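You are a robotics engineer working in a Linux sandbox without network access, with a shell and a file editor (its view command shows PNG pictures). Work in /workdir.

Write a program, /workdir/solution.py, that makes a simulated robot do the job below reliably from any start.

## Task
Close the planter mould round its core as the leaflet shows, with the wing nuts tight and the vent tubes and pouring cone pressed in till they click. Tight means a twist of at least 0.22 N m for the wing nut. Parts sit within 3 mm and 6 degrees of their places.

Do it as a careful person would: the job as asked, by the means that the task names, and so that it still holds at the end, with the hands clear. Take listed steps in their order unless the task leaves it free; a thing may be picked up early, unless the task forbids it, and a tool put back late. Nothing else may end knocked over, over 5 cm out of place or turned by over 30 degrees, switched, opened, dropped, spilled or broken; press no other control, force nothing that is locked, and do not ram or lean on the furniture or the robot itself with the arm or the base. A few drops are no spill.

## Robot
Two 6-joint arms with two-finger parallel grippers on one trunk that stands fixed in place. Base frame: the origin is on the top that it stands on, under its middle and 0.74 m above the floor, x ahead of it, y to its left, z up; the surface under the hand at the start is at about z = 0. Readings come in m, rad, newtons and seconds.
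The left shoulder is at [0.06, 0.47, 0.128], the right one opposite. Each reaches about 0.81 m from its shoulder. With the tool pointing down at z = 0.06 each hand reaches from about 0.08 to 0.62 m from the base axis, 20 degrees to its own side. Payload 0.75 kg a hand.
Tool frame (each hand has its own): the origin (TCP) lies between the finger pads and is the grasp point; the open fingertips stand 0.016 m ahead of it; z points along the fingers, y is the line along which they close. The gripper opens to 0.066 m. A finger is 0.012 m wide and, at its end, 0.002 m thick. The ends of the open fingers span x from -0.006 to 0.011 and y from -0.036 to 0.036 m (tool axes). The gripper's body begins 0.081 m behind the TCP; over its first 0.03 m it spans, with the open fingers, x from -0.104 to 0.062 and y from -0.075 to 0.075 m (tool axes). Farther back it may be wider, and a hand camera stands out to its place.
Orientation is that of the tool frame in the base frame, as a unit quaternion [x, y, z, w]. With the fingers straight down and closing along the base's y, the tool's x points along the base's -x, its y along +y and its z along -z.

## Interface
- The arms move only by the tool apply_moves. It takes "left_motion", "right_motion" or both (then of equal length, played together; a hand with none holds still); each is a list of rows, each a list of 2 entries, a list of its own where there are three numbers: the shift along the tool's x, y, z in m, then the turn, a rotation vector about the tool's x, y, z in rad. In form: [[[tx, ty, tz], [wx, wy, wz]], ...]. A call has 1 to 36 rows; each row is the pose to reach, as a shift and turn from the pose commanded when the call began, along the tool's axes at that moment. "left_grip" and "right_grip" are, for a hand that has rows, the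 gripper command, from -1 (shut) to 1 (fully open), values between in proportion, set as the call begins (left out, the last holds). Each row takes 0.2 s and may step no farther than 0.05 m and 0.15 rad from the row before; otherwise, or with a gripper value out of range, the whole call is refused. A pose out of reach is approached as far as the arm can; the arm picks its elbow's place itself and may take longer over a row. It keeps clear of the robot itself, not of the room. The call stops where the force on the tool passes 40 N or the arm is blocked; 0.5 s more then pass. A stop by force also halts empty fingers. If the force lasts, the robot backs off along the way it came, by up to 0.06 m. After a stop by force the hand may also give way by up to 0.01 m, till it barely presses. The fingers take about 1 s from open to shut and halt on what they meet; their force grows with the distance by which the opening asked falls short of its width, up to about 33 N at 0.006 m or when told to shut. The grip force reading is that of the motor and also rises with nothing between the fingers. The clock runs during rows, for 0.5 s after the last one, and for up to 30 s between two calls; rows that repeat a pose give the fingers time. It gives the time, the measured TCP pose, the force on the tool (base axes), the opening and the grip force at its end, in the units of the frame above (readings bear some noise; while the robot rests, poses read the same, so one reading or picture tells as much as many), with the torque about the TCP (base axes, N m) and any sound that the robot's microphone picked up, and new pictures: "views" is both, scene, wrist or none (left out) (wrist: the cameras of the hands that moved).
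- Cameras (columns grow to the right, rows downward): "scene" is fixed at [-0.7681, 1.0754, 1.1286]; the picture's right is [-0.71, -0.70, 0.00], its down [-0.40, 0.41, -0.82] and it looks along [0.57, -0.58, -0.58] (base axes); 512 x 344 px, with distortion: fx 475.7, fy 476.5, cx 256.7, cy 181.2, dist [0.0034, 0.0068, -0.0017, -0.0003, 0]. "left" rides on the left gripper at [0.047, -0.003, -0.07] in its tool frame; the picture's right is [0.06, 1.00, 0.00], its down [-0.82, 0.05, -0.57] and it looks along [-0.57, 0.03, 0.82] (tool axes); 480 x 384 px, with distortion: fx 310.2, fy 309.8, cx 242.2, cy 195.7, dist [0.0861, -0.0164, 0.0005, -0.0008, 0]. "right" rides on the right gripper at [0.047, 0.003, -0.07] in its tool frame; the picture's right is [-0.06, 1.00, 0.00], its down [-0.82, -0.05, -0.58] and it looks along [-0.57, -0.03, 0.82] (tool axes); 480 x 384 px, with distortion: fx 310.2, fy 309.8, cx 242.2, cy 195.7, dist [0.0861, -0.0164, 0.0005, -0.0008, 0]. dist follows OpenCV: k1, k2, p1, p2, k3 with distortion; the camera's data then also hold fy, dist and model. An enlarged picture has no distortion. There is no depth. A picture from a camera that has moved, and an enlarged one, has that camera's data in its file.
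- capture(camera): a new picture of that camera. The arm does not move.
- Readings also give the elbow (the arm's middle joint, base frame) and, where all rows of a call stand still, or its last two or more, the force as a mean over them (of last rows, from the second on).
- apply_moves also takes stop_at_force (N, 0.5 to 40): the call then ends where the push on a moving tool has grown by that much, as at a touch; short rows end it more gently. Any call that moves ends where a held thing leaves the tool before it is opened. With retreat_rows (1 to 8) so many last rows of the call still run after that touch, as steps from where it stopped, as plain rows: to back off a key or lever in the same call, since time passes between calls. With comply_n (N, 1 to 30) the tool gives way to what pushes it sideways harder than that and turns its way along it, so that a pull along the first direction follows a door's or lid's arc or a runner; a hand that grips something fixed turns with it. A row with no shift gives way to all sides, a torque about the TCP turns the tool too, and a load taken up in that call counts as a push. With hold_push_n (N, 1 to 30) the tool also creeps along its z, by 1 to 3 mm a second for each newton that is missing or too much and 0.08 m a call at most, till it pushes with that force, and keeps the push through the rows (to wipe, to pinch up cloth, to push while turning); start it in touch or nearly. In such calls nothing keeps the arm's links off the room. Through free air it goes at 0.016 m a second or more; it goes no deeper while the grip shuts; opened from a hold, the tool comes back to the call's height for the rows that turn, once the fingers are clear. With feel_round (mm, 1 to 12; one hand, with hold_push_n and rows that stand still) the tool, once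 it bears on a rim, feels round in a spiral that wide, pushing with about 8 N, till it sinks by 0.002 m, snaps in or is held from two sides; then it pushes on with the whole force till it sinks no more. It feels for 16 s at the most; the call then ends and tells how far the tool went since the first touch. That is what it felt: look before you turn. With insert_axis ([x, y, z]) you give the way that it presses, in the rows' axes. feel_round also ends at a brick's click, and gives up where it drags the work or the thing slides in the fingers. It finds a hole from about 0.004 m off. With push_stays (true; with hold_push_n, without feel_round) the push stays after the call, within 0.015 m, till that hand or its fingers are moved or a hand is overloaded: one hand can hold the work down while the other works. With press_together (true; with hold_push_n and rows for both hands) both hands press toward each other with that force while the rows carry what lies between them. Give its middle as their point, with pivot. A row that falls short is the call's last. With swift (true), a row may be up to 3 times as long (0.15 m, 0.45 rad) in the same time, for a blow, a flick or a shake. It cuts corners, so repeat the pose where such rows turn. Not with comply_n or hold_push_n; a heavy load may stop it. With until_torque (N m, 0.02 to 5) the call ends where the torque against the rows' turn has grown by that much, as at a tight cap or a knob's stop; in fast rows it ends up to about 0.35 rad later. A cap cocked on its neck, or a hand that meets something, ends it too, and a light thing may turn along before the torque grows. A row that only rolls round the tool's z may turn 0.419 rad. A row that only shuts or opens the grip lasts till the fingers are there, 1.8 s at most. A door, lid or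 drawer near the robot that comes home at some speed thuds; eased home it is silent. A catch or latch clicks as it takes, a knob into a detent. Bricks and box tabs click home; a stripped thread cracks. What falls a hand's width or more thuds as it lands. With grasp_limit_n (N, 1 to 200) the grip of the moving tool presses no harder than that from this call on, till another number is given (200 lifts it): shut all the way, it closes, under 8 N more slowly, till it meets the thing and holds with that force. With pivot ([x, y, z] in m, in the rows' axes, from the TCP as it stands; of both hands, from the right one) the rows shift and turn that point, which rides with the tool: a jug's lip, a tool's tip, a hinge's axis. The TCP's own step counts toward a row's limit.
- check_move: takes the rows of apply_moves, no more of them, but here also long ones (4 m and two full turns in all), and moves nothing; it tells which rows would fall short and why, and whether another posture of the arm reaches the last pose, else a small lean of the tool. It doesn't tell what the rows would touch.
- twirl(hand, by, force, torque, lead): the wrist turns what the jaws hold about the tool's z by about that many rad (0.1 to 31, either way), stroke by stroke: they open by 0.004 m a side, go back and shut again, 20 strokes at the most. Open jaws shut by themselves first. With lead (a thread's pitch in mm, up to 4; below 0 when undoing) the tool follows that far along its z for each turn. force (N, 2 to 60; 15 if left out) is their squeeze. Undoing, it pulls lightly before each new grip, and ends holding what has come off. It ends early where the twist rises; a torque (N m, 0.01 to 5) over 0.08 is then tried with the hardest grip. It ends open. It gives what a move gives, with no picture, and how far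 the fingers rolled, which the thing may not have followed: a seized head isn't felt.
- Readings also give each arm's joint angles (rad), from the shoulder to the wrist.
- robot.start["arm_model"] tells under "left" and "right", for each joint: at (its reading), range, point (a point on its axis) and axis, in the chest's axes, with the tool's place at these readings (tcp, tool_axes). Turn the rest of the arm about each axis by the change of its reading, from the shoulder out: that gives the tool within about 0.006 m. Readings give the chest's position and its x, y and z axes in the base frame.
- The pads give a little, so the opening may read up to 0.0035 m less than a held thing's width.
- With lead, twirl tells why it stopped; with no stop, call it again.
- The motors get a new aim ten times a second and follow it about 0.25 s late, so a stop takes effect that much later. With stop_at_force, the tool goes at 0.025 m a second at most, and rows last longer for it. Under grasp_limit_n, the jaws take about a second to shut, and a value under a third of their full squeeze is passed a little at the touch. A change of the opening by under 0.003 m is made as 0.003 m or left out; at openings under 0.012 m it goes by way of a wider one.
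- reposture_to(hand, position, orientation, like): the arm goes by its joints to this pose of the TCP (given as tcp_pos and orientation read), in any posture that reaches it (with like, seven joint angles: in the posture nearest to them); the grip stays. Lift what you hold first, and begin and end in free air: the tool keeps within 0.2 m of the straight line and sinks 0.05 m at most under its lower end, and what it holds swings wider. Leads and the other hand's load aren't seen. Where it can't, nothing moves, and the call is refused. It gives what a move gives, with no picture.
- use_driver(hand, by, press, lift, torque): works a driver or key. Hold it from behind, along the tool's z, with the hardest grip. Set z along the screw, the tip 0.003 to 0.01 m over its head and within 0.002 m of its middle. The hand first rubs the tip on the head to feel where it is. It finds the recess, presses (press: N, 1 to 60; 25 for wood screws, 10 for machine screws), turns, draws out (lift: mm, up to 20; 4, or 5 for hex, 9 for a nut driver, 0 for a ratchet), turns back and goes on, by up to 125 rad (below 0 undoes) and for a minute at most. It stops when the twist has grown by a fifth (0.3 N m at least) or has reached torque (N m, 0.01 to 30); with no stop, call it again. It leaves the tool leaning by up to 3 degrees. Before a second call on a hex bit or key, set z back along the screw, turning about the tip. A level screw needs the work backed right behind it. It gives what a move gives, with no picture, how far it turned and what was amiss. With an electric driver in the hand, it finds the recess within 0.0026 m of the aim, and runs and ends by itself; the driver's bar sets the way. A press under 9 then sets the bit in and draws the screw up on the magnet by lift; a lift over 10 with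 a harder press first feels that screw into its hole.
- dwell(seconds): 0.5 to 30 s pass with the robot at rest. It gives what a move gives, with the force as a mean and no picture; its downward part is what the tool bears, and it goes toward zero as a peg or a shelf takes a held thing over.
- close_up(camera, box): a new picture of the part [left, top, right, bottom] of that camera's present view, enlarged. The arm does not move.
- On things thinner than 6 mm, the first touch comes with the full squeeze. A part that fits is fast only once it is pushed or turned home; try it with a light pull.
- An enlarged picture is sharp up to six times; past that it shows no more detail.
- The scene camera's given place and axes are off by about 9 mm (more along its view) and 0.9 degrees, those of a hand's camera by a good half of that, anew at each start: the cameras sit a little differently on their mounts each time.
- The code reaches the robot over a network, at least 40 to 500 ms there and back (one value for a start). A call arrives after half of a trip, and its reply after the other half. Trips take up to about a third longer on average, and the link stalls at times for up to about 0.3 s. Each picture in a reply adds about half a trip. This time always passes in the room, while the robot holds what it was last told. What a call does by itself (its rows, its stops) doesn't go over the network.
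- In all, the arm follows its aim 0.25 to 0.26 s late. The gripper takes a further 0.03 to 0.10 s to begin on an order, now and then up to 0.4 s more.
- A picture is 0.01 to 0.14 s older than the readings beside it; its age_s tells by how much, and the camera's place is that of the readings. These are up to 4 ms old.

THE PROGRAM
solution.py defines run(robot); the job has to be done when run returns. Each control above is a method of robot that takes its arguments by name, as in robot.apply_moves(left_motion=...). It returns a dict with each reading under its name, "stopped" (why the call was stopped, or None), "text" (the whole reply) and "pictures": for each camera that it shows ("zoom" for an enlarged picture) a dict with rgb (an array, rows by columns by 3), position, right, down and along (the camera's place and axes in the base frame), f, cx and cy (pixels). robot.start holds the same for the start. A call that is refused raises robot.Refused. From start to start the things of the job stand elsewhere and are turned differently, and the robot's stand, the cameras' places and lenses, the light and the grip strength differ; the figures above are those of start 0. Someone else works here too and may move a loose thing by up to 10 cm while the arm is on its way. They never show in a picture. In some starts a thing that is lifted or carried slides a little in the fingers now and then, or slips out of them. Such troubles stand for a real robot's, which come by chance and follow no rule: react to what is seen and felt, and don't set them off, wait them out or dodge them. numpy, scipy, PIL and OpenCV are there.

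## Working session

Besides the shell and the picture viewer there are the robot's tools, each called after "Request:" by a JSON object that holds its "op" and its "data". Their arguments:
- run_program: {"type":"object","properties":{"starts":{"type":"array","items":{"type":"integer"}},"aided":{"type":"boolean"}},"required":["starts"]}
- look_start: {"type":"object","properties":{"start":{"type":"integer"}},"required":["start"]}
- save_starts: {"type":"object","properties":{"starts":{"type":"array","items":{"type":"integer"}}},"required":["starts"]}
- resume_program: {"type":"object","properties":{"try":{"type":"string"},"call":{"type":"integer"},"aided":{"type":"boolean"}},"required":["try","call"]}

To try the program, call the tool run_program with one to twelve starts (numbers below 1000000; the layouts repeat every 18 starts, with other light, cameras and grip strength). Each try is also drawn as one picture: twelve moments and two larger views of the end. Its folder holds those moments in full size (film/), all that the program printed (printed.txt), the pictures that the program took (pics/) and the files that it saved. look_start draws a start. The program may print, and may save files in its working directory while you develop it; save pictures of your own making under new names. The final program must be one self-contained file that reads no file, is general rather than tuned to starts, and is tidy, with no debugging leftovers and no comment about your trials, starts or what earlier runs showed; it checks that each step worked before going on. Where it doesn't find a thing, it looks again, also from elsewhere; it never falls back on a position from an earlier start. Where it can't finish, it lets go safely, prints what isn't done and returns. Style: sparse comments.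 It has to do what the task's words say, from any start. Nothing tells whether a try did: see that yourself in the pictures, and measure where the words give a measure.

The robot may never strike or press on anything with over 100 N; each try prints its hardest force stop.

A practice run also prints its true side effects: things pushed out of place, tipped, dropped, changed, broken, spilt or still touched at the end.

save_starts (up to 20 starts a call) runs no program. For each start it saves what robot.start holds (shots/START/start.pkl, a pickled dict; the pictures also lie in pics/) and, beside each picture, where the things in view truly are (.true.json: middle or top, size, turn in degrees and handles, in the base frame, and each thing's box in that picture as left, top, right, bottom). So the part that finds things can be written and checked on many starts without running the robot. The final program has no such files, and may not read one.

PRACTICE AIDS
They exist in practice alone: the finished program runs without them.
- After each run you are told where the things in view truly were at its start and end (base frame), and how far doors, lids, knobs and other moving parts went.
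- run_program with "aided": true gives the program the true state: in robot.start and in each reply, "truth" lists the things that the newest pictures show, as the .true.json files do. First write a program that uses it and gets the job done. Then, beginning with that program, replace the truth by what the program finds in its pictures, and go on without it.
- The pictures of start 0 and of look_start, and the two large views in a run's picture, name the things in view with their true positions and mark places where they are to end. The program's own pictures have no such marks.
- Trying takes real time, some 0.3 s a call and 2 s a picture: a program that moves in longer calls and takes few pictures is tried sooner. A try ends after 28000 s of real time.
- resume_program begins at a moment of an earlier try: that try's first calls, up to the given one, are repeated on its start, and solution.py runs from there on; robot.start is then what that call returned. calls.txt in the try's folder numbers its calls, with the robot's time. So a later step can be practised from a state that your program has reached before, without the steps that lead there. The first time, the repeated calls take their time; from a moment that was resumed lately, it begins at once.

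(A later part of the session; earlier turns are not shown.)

View /workdir/tmp/seq_74.png

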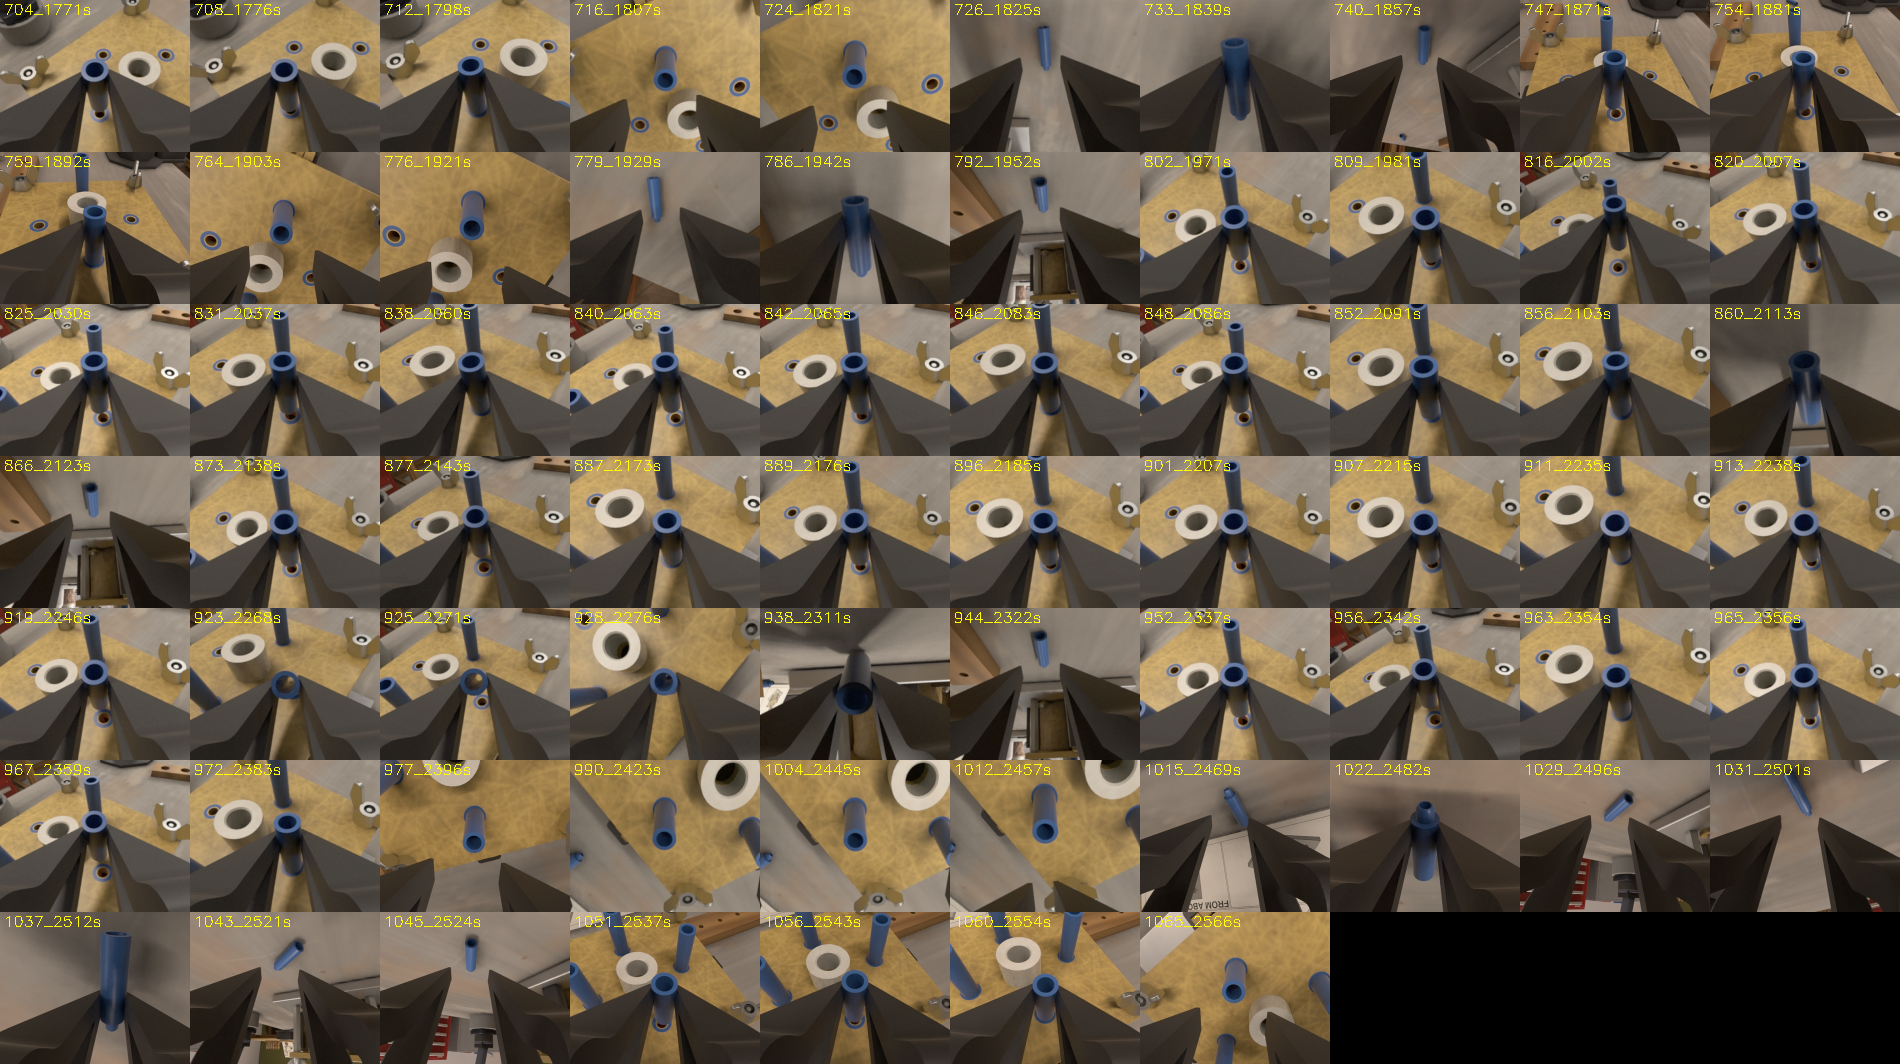

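```bash
cd /workdir && wc -l src/*.py solution.py && cat src/k_build.py
```

```text
   200 src/a_geom.py
   173 src/b_vision.py
   226 src/c_parts.py
   239 src/d_arm.py
   114 src/e_fit.py
   193 src/f_plan.py
   160 src/g_find.py
   178 src/h_hands.py
   149 src/i_start.py
   301 src/j_carry.py
   378 src/k_build.py
  2298 solution.py
  4609 total
# ---------------------------------------------------------------- building the mould

TIGHT = 0.4         # N m over the twist that is read while the nut runs free


def seats(radius, z, first=0, yaws=(0,)):
    return [turn(z=(first + 90 * k) * DEG) @ shift(radius * MM, 0, z * MM) @ turn(z=yaw * DEG)
            for k in range(4) for yaw in yaws]


SEATS = {CORE: seats(0, 23.5, 0, (0, 30, 60)), QUARTER: seats(0, 18, 45), CLIP: seats(82.3, 18), LID: seats(0, 108.1),
         NUT: seats(94, 116, 45, ROUND), TUBE: seats(43, 108.93, 0, ROUND), CONE: seats(0, 122.6, 0, (0, 30, 60))}


class Job(Porter):
    def sight(self, arm, place):
        """Looks at the held part and at where it goes; returns the plate's pose in that picture."""
        thing = arm.held
        self.check_hold(arm)
        thing.pose = arm.tool @ arm.hold
        shot = self.shoot(arm, np.r_[thing.points(), apply(self.plate.pose @ place, thing.kind.points)], 0.03)
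        self.in_hand(arm, shot)
        return self.see_mould(shot, thing)

    def line_up(self, arm, place, point=(0, 0, 0), level=0.7 * MM):
        """Brings the held part to a place in the plate's frame, with the most care for one of its points."""
        for again in (False, True):
            plate = self.sight(arm, place)
            T, P = plate @ place @ inv(arm.hold), apply(arm.hold, point)
            error = arm.error(T, P)
            self.note("off", np.round(error[:3] / MM, 1), np.round(error[3:] / DEG, 1))
            if arm.ease(arm.ik(T)) < -0.03:
                raise Trouble("the %s sits too crookedly in the fingers" % arm.held.kind.name)
            if again and norm(error[:2]) < 1.3 * level and abs(error[2]) < 0.003:
                break
            if norm(error[:3]) > 0.004:
                self.straight(arm, T, 0.01)
            arm.settle(T, P, level, 2 * MM, 0.6 * DEG, 5)
        return plate

    def height(self, arm, pose):
        """How far the held part is above a pose."""
        self.check_hold(arm)
        self.note("height", np.round(-arm.error(pose @ inv(arm.hold))[:3] / MM, 1), arm.force)
        return (arm.tool @ arm.hold)[2, 3] - pose[2, 3]

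    def sink(self, arm, start, end, step=0.005):
        arm.follow(line(arm, start @ inv(arm.hold), end @ inv(arm.hold)), step=step, touching=True)
        return self.height(arm, end)

    def seen_in(self, arm, place, depth, felt):
        """Whether the picture shows the held part upright and, unless that was felt, so deep and true under a place."""
        plate = self.sight(arm, place)
        off = inv(plate @ place) @ arm.tool @ arm.hold
        self.note("seen in", U(off), felt)
        return angle(off[:3, 2], EZ) < 15 * DEG and (felt or off[2, 3] < -depth and norm(off[:2, 3]) < 0.0018)

    def enter(self, arm, place, depth, point=(0, 0, 0), level=0.7 * MM, feel=None):
        """Lines the part up at a place and gets it down by `depth` at least, by feel if need be.

        The soft arm yields under a push, so the readings then overstate the depth and a picture has the last word.
        """
        for attempt in range(5):
            plate = self.line_up(arm, place, point, level)
            start, lead = plate @ place, 0.007 if feel else depth + 0.004
            gone = lead - self.sink(arm, start, start @ shift(z=-lead), 0.004)
            if feel or gone < depth and attempt:
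                force, width = feel or (8, 4)
                arm.push(force, feel_round=width + min(attempt, 3))
                gone = -self.height(arm, start)
            self.note("gone", round(gone / MM, 1))
            inside = gone > depth and norm(arm.error(start @ inv(arm.hold), apply(arm.hold, point))[:2]) < 0.006
            if feel and depth - 0.002 < gone < 0.03:
                inside = self.seen_in(arm, place, depth - 0.003, inside)
            if inside:
                return plate
            low = arm.tool
            self.straight(arm, shift(z=gone + 0.008) @ low, 0.01)
            if feel and arm.tool[2, 3] < low[2, 3] + 0.003:     # it has caught on
                self.note("caught on")
                self.straight(arm, low, 0.01, touching=True)
                return plate
            arm.sync()
        raise Trouble("the %s did not go in" % arm.held.kind.name)

    def hover(self, arm, place):
        self.travel(arm, self.plate.pose @ place @ shift(z=0.01) @ inv(arm.hold))

    def over_pins(self, arm, seat):
        top = seat @ shift(z=0.022)
        self.hover(arm, top)
        plate = self.enter(arm, top, 0.012)
        self.sink(arm, plate @ seat @ shift(z=0.006), plate @ seat @ shift(z=-0.003))

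    def lower_quarter(self, arm, seat):
        """Between two others a quarter leans outward, so that its foot is behind the post before its flanges come
        down to the neighbours. With the foot against the post they have the most room."""
        def at(out, z, tilt):
            return seat @ shift(0.083 + out * MM, aside * MM, z * MM) @ turn(y=tilt * DEG) @ shift(-0.083)

        between, foot, inward, aside = len(self.seated(QUARTER)) > 1, (0.065, 0, 0), 0, 0
        lean = max([0] + [a for a in (8, 12) if between and len(self.usable(
            arm, [self.plate.pose @ at(0, 105, a) @ inv(arm.hold)], self.map(), 0.002))])
        first, then = (0, 4.5) if lean else (2.4, 2.4) if between else (0.5, 0.5)
        self.hover(arm, at(first, 95, lean))
        for _ in range(4):
            way = [at(out, z, lean) for out, z in ((first - inward, 95), (first - inward, 87), (then, 86), (then, 76))]
            plate, hold = self.line_up(arm, way[0], foot, 1 * MM), arm.hold
            for a, b in zip(way, way[1:]):
                high = self.sink(arm, plate @ a, plate @ b, 0.004)
            self.sight(arm, way[-1])
            swung = rotvec(inv(hold) @ arm.hold)[0]
            self.note("swung", lean, round(swung / DEG, 1))
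            if abs(swung) > 3 * DEG:
                aside -= 1.2 * np.sign(swung)
            elif high > 0.005:
                inward = 1.5 - inward
            else:
                break
            self.straight(arm, shift(z=0.028) @ arm.tool, 0.01)
            arm.sync()
        else:
            raise Trouble("a quarter did not go in")
        aside = 0
        if self.sink(arm, plate @ way[-1], plate @ at(1, 20, 0), 0.012) > 0.008:
            raise Trouble("a quarter stuck on its way down")
        self.enter(arm, at(0.8, 17, 0), 0.0145, foot, 1 * MM)

    def lower_clip(self, arm, seat):
        nearer = -0.9 * MM * inv(arm.hold)[:2, 0]       # the black clip's outline puts it too far from the camera
        top = seat @ shift(*nearer, 0.0933)
        self.hover(arm, top)
        plate = self.enter(arm, top, 0.0135, feel=(6, 3))
        for _ in range(4):      # pulling a jammed clip back would lift the quarters
            if self.height(arm, plate @ seat) < 0.015:
                break
            arm.push(6, feel_round=3)

    def lower_nut(self, arm, seat):
        top = seat @ shift(z=0.014)
        self.hover(arm, top)
        self.enter(arm, top, 0.006, feel=(5, 2))

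    def lower_tube(self, arm, seat):
        top = seat @ shift(z=0.0105)
        self.hover(arm, top)
        self.enter(arm, top, 0.0087, feel=(5, 4))

    def lower_cone(self, arm, seat):
        top = seat @ shift(z=0.019)
        self.hover(arm, top)
        self.enter(arm, top, 0.008, feel=(8, 3))
        self.press(arm, (16, 20, 24))

    @staticmethod
    def misplaced(thing, plate):
        kind, off = thing.kind, inv(plate @ thing.seat) @ thing.pose
        middle = kind.centre * [1, 1, 0]
        gap = apply(off, middle) - middle
        leeway = {NUT: 0.013, TUBE: 0.007, CONE: 0.012}.get(kind)
        turned = angle(off[:3, 2], EZ) if leeway or kind is CORE else norm(rotvec(off))
        return norm(gap[:2]) > 0.003 or gap[2] > (leeway or 0.003) or turned > (14 if kind in (TUBE, CONE) else 6) * DEG

    def check_seat(self, arm, thing):
        """Returns how far the part stands above its seat. A doubt is settled by a look from another side."""
        start, opening, guess = arm.tool, arm.gap, thing.pose
        plate = self.examine(arm, thing)
        if plate is None or self.misplaced(thing, plate):
            thing.pose = guess
            plate = self.examine(self.go_and_see(thing.centre()), thing)
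            if plate is None:
                self.miss(thing)
            if self.misplaced(thing, plate):
                thing.seat = None
                raise Trouble("a %s did not sit right" % thing.kind.name)
            self.travel(arm, start, opening)
        return (inv(plate @ thing.seat) @ thing.pose)[2, 3]

    def from_above(self, thing, height, opening):
        """The arm and its posture for the fingertips at a height over the part's seat, as upright as reach allows."""
        def crowding(arm, q):
            rolls = np.linspace(-1.9, 1.9, 14) if thing.kind is NUT else q[5:]
            room = obstacles.clearance(arm, np.array([np.r_[q[:5], r] for r in rolls]), hand_points(opening)).min()
            return 20 * max(0, 0.012 - room)

        spot, obstacles, options = self.plate.pose @ thing.seat @ shift(z=height), self.map([thing]), []
        for arm, lean in product(self.arms, range(-20, 21, 4)):
            tools = np.array([spot @ turn(z=yaw * DEG) @ DOWN @ turn(y=lean * DEG) @ shift(z=-TIP) for yaw in ROUND])
            q = arm.ik(tools)
            ease = np.minimum(arm.ease(q), 0.3) + np.minimum(arm.ease(arm.ik(tools @ BACK)), 0.15)
            options += zip(0.015 * abs(lean) + 0.02 * abs(q[:, 5]) - ease, [arm] * len(q), q)
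        return cheapest(options, crowding)[1:]

    def unclicked(self):
        """How many of the tubes and the cone that are in, or going in, have not clicked or have popped out again."""
        parts = self.seated(TUBE) + self.seated(CONE) + [arm.held for arm in self.arms if arm.held]
        return max(0, len(parts) - self.sounds.count("snap") + self.sounds.count("pop"))

    def press(self, arm, forces):
        for force in forces:
            if self.unclicked():
                arm.push(force, 7)
                self.note("pressed", force, np.round(arm.tool[:3, 3] / MM, 1), arm.force, arm.gap)

    def press_home(self, thing, pinch):
        """Presses on a tube or the cone, held between the fingers or with their tips; returns the arm that did it."""
        height, opening = (0.0365, 0.027) if pinch else (0.053, 0.006) if thing.kind is TUBE else (0.04, 0.016)
        arm, q = self.from_above(thing, height, opening)
        self.travel(arm, arm.fk(q) @ BACK, opening if pinch else OPEN)
        self.check_seat(arm, thing)
        T = arm.fk(q) @ shift(-0.0025)
        T[:2, 3] += (apply(thing.pose, height * EZ) - apply(arm.fk(q), TIP * EZ))[:2]
        self.straight(arm, T @ shift(z=-0.02), opening=opening)
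        self.straight(arm, T, 0.01)
        arm.settle(T, (0, 0, TIP), 1 * MM, 2 * MM, 1.5 * DEG, 4)
        if pinch:
            arm.set_fingers(0)
        self.press(arm, (16, 20) if pinch else (20, 25, 30))
        arm.set_fingers(opening)
        self.straight(arm, arm.tool @ BACK)
        thing.pose = self.plate.pose @ thing.seat
        return arm

    def click(self, arm, thing):
        """Presses a tube or the cone home and, once one has been heard to pop out, the others as well."""
        others = [t for t in self.seated(TUBE) + self.seated(CONE) if t is not thing]
        for attempt, part in product(range(3), [thing] + others):
            if self.unclicked() and (part is thing or "pop" in self.sounds):
                arm = self.press_home(part, part.kind is TUBE and not attempt)
        if self.unclicked():
            thing.seat = None
            raise Trouble("a %s did not click" % thing.kind.name)
        self.check_seat(arm, thing)

    def strokes(self, arm, nut, T):
        """Turns a wing nut with the fingers as a fork, half a turn at a time, until it is tight."""
        end, free = 1.8, []
        arm.way = np.zeros(6)
        arm.send([arm.aim(np.r_[arm.ik(T)[:5], arm.q[5]], arm.way)])
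        for _ in range(17):
            if not arm.roll(end - arm.q[5], wait=4, opening=0.026, until_torque=0.3):
                break
            free.append(arm.torque[2])
            nut.strokes += 1
            error = arm.error(T)[:3]
            arm.roll(-np.pi - 0.5, wait=2, nudge=0.5 * error * (abs(error) > 0.7 * MM), opening=0.05)
            self.note("stroke", free[-1], np.round(error / MM, 1))
        else:
            return False
        for _ in range(12):
            self.note("twist", arm.torque[2], round(arm.q[5], 2), arm.force, np.round(arm.error(T)[:3] / MM, 1))
            if arm.torque[2] > np.median(free or 0.15) + TIGHT:
                return True
            arm.roll(0.07)
        return False

    def tighten(self, arm, nut):
        arm, q = self.from_above(nut, 0.009, 0.05)
        place = inv(self.plate.pose) @ arm.fk(q)
        for _ in range(3):
            self.travel(arm, self.plate.pose @ place @ BACK, 0.05)
            self.check_seat(arm, nut)
            T = self.plate.pose @ place
            T[:2, 3] = (nut.pose + self.plate.pose @ nut.seat)[:2, 3] / 2 - 0.008 * T[:2, 2]
            q = arm.ik(T)
            q[5] = wrap(q[5] + heading(T[:, 1]) - heading(nut.pose[:, 0]) - 60 * DEG + 0.3, np.pi) - 0.3
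            T = arm.fk(q)
            self.go(arm, arm.ik(T @ shift(z=-0.03)))
            self.straight(arm, T, 0.01)
            arm.settle(T, (0, 0, TIP), 1 * MM, 2 * MM, 1.5 * DEG, 4)
            tight = self.strokes(arm, nut, T)
            wings = heading(arm.tool[:, 1]) - (28 if tight else 60) * DEG
            nut.pose = frame((self.plate.pose @ nut.seat)[:3, 3], rot(wings * EZ))
            arm.set_fingers(0.05)
            self.straight(arm, arm.tool @ BACK)
            self.examine(arm, nut)
            if tight and (nut.strokes >= 10 or self.check_seat(arm, nut) < 0.003):
                nut.seat = nut.seat @ turn(z=heading((inv(self.plate.pose @ nut.seat) @ nut.pose)[:, 0]))
                return
        raise Trouble("a wing nut did not get tight")

    def open_seats(self, kind):
        """The seats still to be filled; the second of four parts goes opposite the first."""
        taken = [apply(t.seat, kind.centre)[:2] for t in self.seated(kind)]
        spots = [(seat, apply(seat, kind.centre)[:2]) for seat in SEATS[kind]]
        if len(taken) == 1 and kind in (QUARTER, NUT):
            return [seat for seat, p in spots if norm(p + taken[0]) < 0.02]
        return [seat for seat, p in spots if all(norm(p - other) > 0.02 for other in taken)]

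    def mount(self, kind, rise, lower, secure):
        """Brings one more part to its seat, or finishes one that is there."""
        unfinished = [t for t in self.seated(kind) if not t.done]
        if unfinished:
            thing = unfinished[0]
            arm = self.go_and_see(thing.centre())
        else:
            lift = shift(z=0.025 if kind is CLIP else 0)
            arm, seat = self.fetch(kind, [s @ lift for s in self.open_seats(kind)], rise)
            thing, seat = arm.held, seat @ inv(lift)
            thing.strokes, thing.done = 0, False
            try:
                lower(arm, seat)
            except Trouble:
                if not self.seated(CLIP):
                    for quarter in self.seated(QUARTER):
                        quarter.done = False
                raise
            thing.seat, pose = seat, self.plate.pose @ seat @ shift(z={NUT: 0.008, TUBE: 0.002}.get(kind, 0))
            self.let_go(arm, pose if self.height(arm, pose) < 0.025 else arm.tool @ arm.hold)
        secure(arm, thing)
        thing.pose, thing.done = self.plate.pose @ thing.seat, True

    def clear_site(self):
        """Moves a small part away if the closed mould would leave no room to take it."""
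        mould = [(kind.mesh, self.plate.pose @ seat) for kind in (LID, NUT) for seat in SEATS[kind][::6]]
        for thing in [t for t in self.things if t.kind in (NUT, TUBE, CONE)]:
            if norm(thing.centre() - self.plate.centre()) < 0.25:
                now, later = (self.planner(thing, extra).takes(thing.pose) for extra in ((), mould))
                try:
                    if now and (not later or later[0][0] > now[0][0] + 4) and self.grasp(thing, *now[0][1:]):
                        self.note("clearing", thing.kind.name)
                        arm = now[0][1]
                        self.straight(arm, shift(z=0.03) @ arm.tool)
                        self.put_aside(arm, mould)
                except Trouble:
                    self.recover()

    def build(self):
        steps = ((CORE, 0.04, self.over_pins, self.check_seat),
                 (QUARTER, 0.12, self.lower_quarter, self.check_seat),
                 (CLIP, 0.09, self.lower_clip, self.check_seat),
                 (LID, 0.04, self.over_pins, self.check_seat),
                 (NUT, 0.03, self.lower_nut, self.tighten),
                 (TUBE, 0.03, self.lower_tube, self.click),
                 (CONE, 0.05, self.lower_cone, self.click))
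        troubles = dict.fromkeys(SEATS, 0)
        while any(map(self.undone, SEATS)):
            step = next(step for step in steps if self.undone(step[0]))
            kind = step[0]
            self.note("step", kind)
            try:
                if self.mould_lost:
                    self.find_mould()
                if kind in (QUARTER, LID) and not self.seated(kind):
                    self.clear_site()
                self.mount(*step)
            except (Trouble, ValueError) as trouble:
                print("Setback with the %s: %s." % (kind.name, trouble))
                self.note("TROUBLE", trouble)
                troubles[kind] += 1
                self.recover()
                if troubles[kind] > 5 + 2 * kind.count or any(arm.held for arm in self.arms):
                    raise

    def undone(self, kind):
        return kind.count - sum(t.done for t in self.seated(kind))

    def finish(self):
        self.recover()
        for arm in self.arms:
            try:
                if arm.held:
                    self.let_go(arm, arm.tool @ arm.hold)
                self.park(arm)
            except Trouble as trouble:
                print("Could not clear the hands: %s." % trouble)


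def run(robot):
    job = Job(robot)
    try:
        job.get_ready()
        job.build()
    except Exception as trouble:
        print("Stopped: %s." % trouble)
    job.finish()
    left = ["%d x %s" % (job.undone(kind), kind.name) for kind in SEATS if job.undone(kind)]
    print("Not done: %s." % ", ".join(left) if left else "The mould is closed.")
```

```bash
cd /workdir && cat src/j_carry.py
```

```text
# ---------------------------------------------------------------- picking and carrying

class Porter(Bench):
    def seated(self, kind=None):
        return [t for t in self.things if t.seat is not None and kind in (None, t.kind)]

    def mould(self, without=None):
        return sum((t.kind.mesh.moved(t.seat) for t in self.seated() if t is not without), PLATE.mesh)

    def move_mould(self, pose, share, without=None):
        change = untwist(inv(self.plate.pose) @ pose) * [1, 1, 0, 0, 0, 1]
        self.plate.pose = self.plate.pose @ twist(change * share)
        for thing in self.seated():
            if thing is not without:
                thing.pose = self.plate.pose @ thing.seat

    def see_mould(self, shot, part):
        """The plate's pose as this picture has it; `part` may hide some of the mould and is not counted to it."""
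        plate, mesh, fits = self.plate, self.mould(part), []
        for error in (2.5 * MM, 8 * MM):
            spread = np.array([0.6, 0.6, 0.4, 0.12, 0.12, 0.15]) * error / MM
            fit = Fit(mesh, plate.pose, [shot], frame(plate.centre()), spread, error,
                      [(part.kind.mesh, part.pose)], 300)
            self.note("mould", fit, shot)
            fits.append(fit)
            if fit.support > 0.4:
                break
        if fit.support < fits[0].support + 0.05:
            fit = fits[0]
        if fit.seen < 60:
            return fit.pose if fit.seen > 18 and fit.support > 0.4 else plate.pose
        if fit.support < 0.25:
            self.mould_lost = True
            raise Trouble("the mould was not where it had been")
        self.move_mould(fit.pose, 0.3 if fit is fits[0] else 1, part)
        return fit.pose

    def find_mould(self):
        def fit(guess, error, count):
            return Fit(mesh, guess, shots, frame(self.plate.centre()), (15, 15, 1, 0.3, 0.3, 12), error, count=count)

        mesh, shots = self.mould(), self.survey(self.plate.centre()[None], 0.42, 1)
        if shots:
            steps = np.linspace(-0.1, 0.1, 9)
            best = max((fit(shift(x, y) @ self.plate.pose, 14 * MM, 80) for x in steps for y in steps),
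                       key=lambda f: f.support)
            best = fit(best.pose, 4 * MM, 300)
            self.note("found mould", best.support, U(inv(self.plate.pose) @ best.pose))
            if best.support > 0.35:
                self.move_mould(best.pose, 1)
        self.mould_lost = False

    def examine(self, arm, thing):
        """Looks at a part on the mould. Returns the plate's pose in that picture, or None if the part is not seen."""
        shot, before = self.shoot(arm, thing.points(), 0.035), inv(self.plate.pose) @ thing.pose
        plate = self.see_mould(shot, thing)
        guess = plate @ before
        around = [(m, plate @ inv(self.plate.pose) @ T) for m, T in self.around(thing)]
        tilt = 1 if thing.kind in (CORE, QUARTER, LID) else 4
        fits = [Fit(thing.kind.mesh, guess, [shot], guess, k * np.array([1, 1, 2.5, tilt, tilt, 5]), k * 2 * MM, around)
                for k in (1, 3)]
        if thing.kind is NUT and fits[0].support < 0.5:
            fits += [Fit(NUT.mesh, guess @ turn(z=yaw * DEG), [shot], guess, (1, 1, 4, 2, 2, 20), 4 * MM, around)
                     for yaw in range(0, 180, 20)]
        if thing.kind is CLIP and thing.seat is not None and fits[0].support < 0.5:
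            raised = [plate @ thing.seat @ shift(z=z * MM) for z in range(0, 85, 12)]
            fits += [Fit(CLIP.mesh, pose, [shot], guess, (2, 2, 8, 4, 4, 8), 4 * MM, around) for pose in raised]
        fit = max(fits, key=lambda f: f.support - 0.06 * (f is not fits[0]))
        self.note("examine", thing, [fit] + fits[:2], shot, plate)
        if fit.support > 0.33:
            thing.pose = fit.pose
            return plate
        return None

    def make_out(self, arm, thing, margin):
        """Looks closely at a loose part and at what stands next to it; False if it is not seen for sure.

        A tube has to look better by a margin than it would with its ends swapped.
        """
        def score(fit):
            return fit.support * fit.seen ** 0.2

        if thing.points()[:, 2].min() > 0.013:
            return self.examine(arm, thing) is not None
        kind, shot, centre, around = thing.kind, self.shoot(arm), thing.centre()[:2], self.around(thing)
        search = Search([shot], centre - 0.025, centre + 0.025)
        fits = [search.fit(kind, thing.pose, shot, around, error, 120) for error in (3 * MM, 8 * MM)]
        fits += search.find(kind, 1, around, 1, max(f.support for f in fits) < 0.6)
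        best = max(fits, key=score)
        swapped = [search.fit(kind, best.pose @ shift(z=z * MM) @ turn(x=np.pi), shot, around, 3 * MM, 120)
                   for z in (42, 49, 56) if kind is TUBE]
        doubt = swapped and abs(max(f.support for f in swapped) - best.support) < margin
        best = max([best] + swapped, key=score)
        self.note("locate", thing, fits + swapped, best, shot)
        if best.support < ENOUGH - 0.05:
            return False
        thing.pose = kind.settled(search.fit(kind, best.pose, shot, around, 1.5 * MM, 240).pose, thing.pose)
        for other in self.things:
            if other.seat is None and other not in (thing, self.plate):
                if norm(other.points() - thing.centre(), axis=1).min() < 0.07:
                    fit = search.fit(other.kind, other.pose, shot, self.around(other), 6 * MM, 120)
                    if fit.support > 0.55 and fit.seen > 50:
                        other.pose = other.kind.settled(fit.pose, other.pose)
        return not doubt

    def locate(self, arm, thing):
        """Makes sure how a part lies, if need be with a look from another side."""
        if not self.make_out(arm, thing, 0.08):
            start, opening = arm.tool, arm.gap
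            if not self.make_out(self.go_and_see(thing.centre()), thing, 0):
                self.miss(thing)
            self.travel(arm, start, opening)

    def planner(self, thing, extra=()):
        """A wing nut can also be stood on the lid to be taken anew."""
        shelf = [lid.pose @ turn(z=side * DEG) @ flat(0.06, y, yaw * DEG, 0.0079)
                 for lid in self.seated(LID) if thing.kind is NUT
                 for side in range(0, 360, 90) for y in (-0.02, 0.02) for yaw in range(0, 360, 30)]
        return Planner(self.arms, thing.kind, self.map([thing], extra), shelf)

    def grasp(self, thing, arm, grip):
        """False if the thing turns out to lie otherwise than the grip was chosen for."""
        before = thing.pose @ grip.pose
        self.travel(arm, before @ BACK, grip.opening)
        self.locate(arm, thing)
        exact = thing.pose @ grip.pose
        if (norm(untwist(inv(before) @ exact) / np.repeat([0.025, 0.25], 3)) > 1
                or self.planner(thing).take(arm, grip, thing.pose) == np.inf):
            return False
        T = exact @ shift(z=-grip.dip(exact) / max(0.6, -exact[2, 2]))
        above = T @ shift(z=-0.028)
        thing.failed.append(grip)
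        self.straight(arm, above, 0.015)
        arm.settle(above, grip.point, 2.5 * MM, 3 * MM, 2 * DEG, 2)
        arm.follow(line(arm, above, T), step=0.015)
        if norm(arm.error(T)[:3]) > 0.009:
            raise Trouble("the fingers did not get round a %s" % thing.kind.name)
        arm.settle(T, grip.point, 1.5 * MM, 2 * MM, 1.5 * DEG, 3)
        arm.taken = inv(grip.pose @ twist(untwist(inv(exact) @ arm.tool) * [1, 0, 1, 0, 1, 0]))
        arm.grasp = arm.hold = arm.taken
        self.note("at", U(inv(exact) @ arm.tool))
        arm.set_fingers(0)
        self.note("gap", arm.gap, arm.squeeze)
        if not grip.least < arm.gap < grip.width + 0.002:
            arm.set_fingers(grip.opening)
            raise Trouble("the fingers did not close on a %s" % thing.kind.name)
        arm.held, arm.grip = thing, thing.failed.pop()
        return True

    def in_hand(self, arm, shot):
        """Updates how the part sits in the fingers. It is trusted to sit as it was taken unless it shows otherwise."""
        def fit(grasp, tipped=0, spread=(1, 0.6, 1, 1, 1.5, 1), error=2 * MM):
            guess = about(tool @ grasp, apply(tool, arm.grip.point), rot(tipped * DEG * tool[:3, 1]))
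            return Fit(thing.kind.mesh, guess, [shot], tool, spread, error, self.around(thing))

        thing, tool = arm.held, shot.tool()
        grasps = [arm.taken] if arm.grasp is arm.taken else [arm.taken, arm.grasp]
        firm, arm.grasp = max(((fit(grasp), grasp) for grasp in grasps), key=lambda o: o[0].support)
        slid = max((fit(arm.grasp, tipped, (6, 1, 6, 3, 12, 3), 6 * MM)
                    for tipped in ((0,) if firm.support > 0.45 else (0, -15, 15, -35, 35))), key=lambda f: f.support)
        self.note("held", arm, firm, slid, shot)
        if slid.support > max(0.3, firm.support + 0.1):
            arm.grasp, firm = inv(tool) @ slid.pose, slid
        arm.hold, thing.pose = inv(tool) @ firm.pose, firm.pose

    def let_go(self, arm, pose):
        thing, arm.held = arm.held, None
        thing.pose = pose
        arm.set_fingers(arm.grip.opening)
        self.straight(arm, arm.tool @ BACK)

    def set_down(self, arm, pose):
        self.travel(arm, shift(z=0.015) @ pose @ inv(arm.hold))
        self.in_hand(arm, self.shoot(arm, apply(arm.tool @ arm.hold, arm.held.kind.points), 0.02))
        if arm.ease(arm.ik(pose @ inv(arm.hold))) < -0.03 or arm.grip.dip(pose @ inv(arm.hold)) > 0.006:
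            floor = apply(pose, arm.held.kind.points)[:, 2].min()
            pose = shift(z=floor - apply(arm.tool, self.outline(arm))[:, 2].min()) @ arm.held.pose
        T = pose @ inv(arm.hold)
        self.straight(arm, shift(z=0.004) @ T, 0.008)
        self.straight(arm, shift(z=-0.002) @ T, 0.004, touching=True)
        self.let_go(arm, pose)

    def loose(self, kind):
        """The parts to choose from. Any that lie on the mould are in the way and come first."""
        parts = [t for t in self.things if t.kind is kind and t.seat is None]
        return [t for t in parts if abs(apply(inv(self.plate.pose), t.centre())[:2]).max() < 0.105] or parts

    def plan(self, kind, goals, rise, may_relay):
        """The part to take next, the arm and grip for it, and the goal or else a spot to bring it to."""
        options = []
        for thing in self.loose(kind):
            planner = self.planner(thing)
            for pose in thing.pose @ np.array(kind.flips):
                takes = planner.takes(pose, thing.failed)
                if takes:
                    options.append((planner.direct(takes, pose, goals, rise) or (np.inf,), takes, thing, pose))
        options.sort(key=lambda o: (o[0][0], o[1][0][0]))
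        self.note("plans", np.round([o[0][0] for o in options], 1), [len(o[1]) for o in options])
        for direct, takes, thing, pose in options:
            thing.pose = pose
            if direct[0] > (4 if may_relay else 12):
                relay = self.planner(thing).relay(takes, goals, rise)
                self.note("relay", relay and (round(relay[0], 1), relay[1].side, U(relay[3])))
                if relay and relay[0] < direct[0]:
                    return thing, relay[1], relay[2], None, relay[3]
            if direct[0] < np.inf:
                return thing, direct[1], direct[2], direct[3], None
        return None

    def shoves(self, thing):
        """Ways to push a part towards more room, off its middle so that it turns: (cost, arm, tool poses, step)."""
        P, others = thing.points(), self.map([thing])
        ring = np.array([[r * np.cos(a), r * np.sin(a), 0.015] for r in (0.06, 0.11) for a in range(19)])
        for yaw in range(0, 360, 20):
            way = flat(*thing.centre()[:2], yaw * DEG, max(0, P[:, 2].min()))
            local, step = apply(inv(way), P), 0.04 * way[:3, 0]
            if min(others.gaps(P + k * step + 0.003 * EZ).min() for k in (0.5, 1)) < 0.001:
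                continue
            room = others.gaps(way[:3, 3] + step + ring).clip(0).mean()
            for y, aside, back, roll in product(np.ptp(local[:, 1]) * np.array([-0.3, 0.3]), (0, -20, 20, -40, 40),
                                                (0, 25), range(0, 360, 90)):
                x = local[abs(local[:, 1] - y) < 0.012, 0].min()
                hand = turn(aside * DEG, -back * DEG) @ turn(z=roll * DEG) @ DOWN @ shift(z=-TIP)
                tools = np.array([way @ shift(x + d, y, 0.004) @ hand for d in (-0.022, 0, 0.018, 0.035)])
                cost = 1e-4 * (abs(aside) + back) + self.chance.uniform(0, 0.005) - room
                yield from ((cost, arm, tools, step) for arm in self.arms)

    def shove(self, thing):
        hand, everything, others = hand_points(0), self.map(), self.map([thing])
        for _, arm, tools, step in sorted(self.shoves(thing), key=lambda o: o[0]):
            q = arm.ik(np.r_[tools, tools @ BACK])
            if arm.ease(q).min() > 0.05 and min(everything.clearance(arm, q[:1], hand, 0.02).min(),
                                                others.clearance(arm, q, hand, 0.02).min()) > 0.003:
                break
        else:
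            raise Trouble("a %s lies where it cannot be taken" % thing.kind.name)
        start, end = tools[0], tools[-1]
        self.note("shove", thing.kind.name, arm.side, np.round(thing.centre(), 3), step)
        self.travel(arm, start @ BACK, 0)
        self.straight(arm, start, 0.015)
        arm.settle(start, (0, 0, TIP), 3 * MM, 2 * MM, 2 * DEG, 2)
        arm.follow(line(arm, start, end), touching=True, step=0.005)
        self.straight(arm, frame(-0.3 * step) @ arm.tool @ BACK)
        thing.pose = frame(0.7 * step) @ thing.pose
        self.locate(self.go_and_see(thing.centre()), thing)

    def free_one(self, kind):
        """For when no part of a kind can be taken: looks at one again and, if it does lie so, shoves it."""
        loose = self.loose(kind)
        if not loose:
            raise Trouble("a %s was not found" % kind.name)
        thing = loose[self.chance.integers(len(loose))]
        before = thing.pose
        self.locate(self.go_and_see(thing.centre()), thing)
        if kind.differ(before, thing.pose) < 0.008:
            self.shove(thing)

    def fetch(self, kind, seats, rise):
        """Picks up a part in a way that suits one of the seats; returns the arm and that seat."""
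        relays = 0
        for _ in range(8):
            if self.missing(kind):
                self.look_for(kind)
            plate = self.plate.pose
            plan = self.plan(kind, plate @ np.array(seats), rise, relays < 2)
            if plan is None:
                self.free_one(kind)
                continue
            thing, arm, grip, goal, spot = plan
            self.note("take", kind.name, arm.side, np.round(thing.centre(), 3), round(thing.pose[2, 2], 2), np.round(grip.pose[:3, 2], 2), grip.cost)
            if self.grasp(thing, arm, grip):
                on_mould = thing.points()[:, 2].min() > 0.013 and thing.pose[2, 2] > 0.9
                self.straight(arm, shift(z=rise if on_mould else 0.03) @ arm.tool)
                if spot is None:
                    return arm, inv(plate) @ goal
                self.set_down(arm, spot)
                relays += 1
        raise Trouble("a %s could not be picked up" % kind.name)

    def put_aside(self, arm, extra=()):
        """Puts the held part on the table, if need be just as it hangs in the fingers."""
        kind, planner = arm.held.kind, self.planner(arm.held, extra)
        spots, costs = planner.spots(kind.stands + [(6, kind.resting(arm.tool @ arm.hold))])
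        costs += planner.at_rest(arm, arm.grip, spots) + norm(spots[:, :2, 3] - arm.tool[:2, 3], axis=1)
        best = cheapest(zip(costs, spots), lambda spot: planner.room(arm, arm.grip, spot))
        if not best:
            raise Trouble("there is no room to put a %s down" % kind.name)
        self.set_down(arm, best[1])

    def recover(self):
        """Gets the hands up and empty."""
        for arm in self.arms * 2:
            try:
                self.check_hold(arm)
                if self.map().clearance(arm, arm.q[None], self.outline(arm))[0] < 0.015:
                    self.straight(arm, shift(z=0.05) @ arm.tool if arm.held else arm.tool @ BACK)
                if arm.held:
                    self.put_aside(arm)
            except Trouble as trouble:
                print("While clearing the hands: %s." % trouble)
                self.note("trouble in recover", trouble)
```

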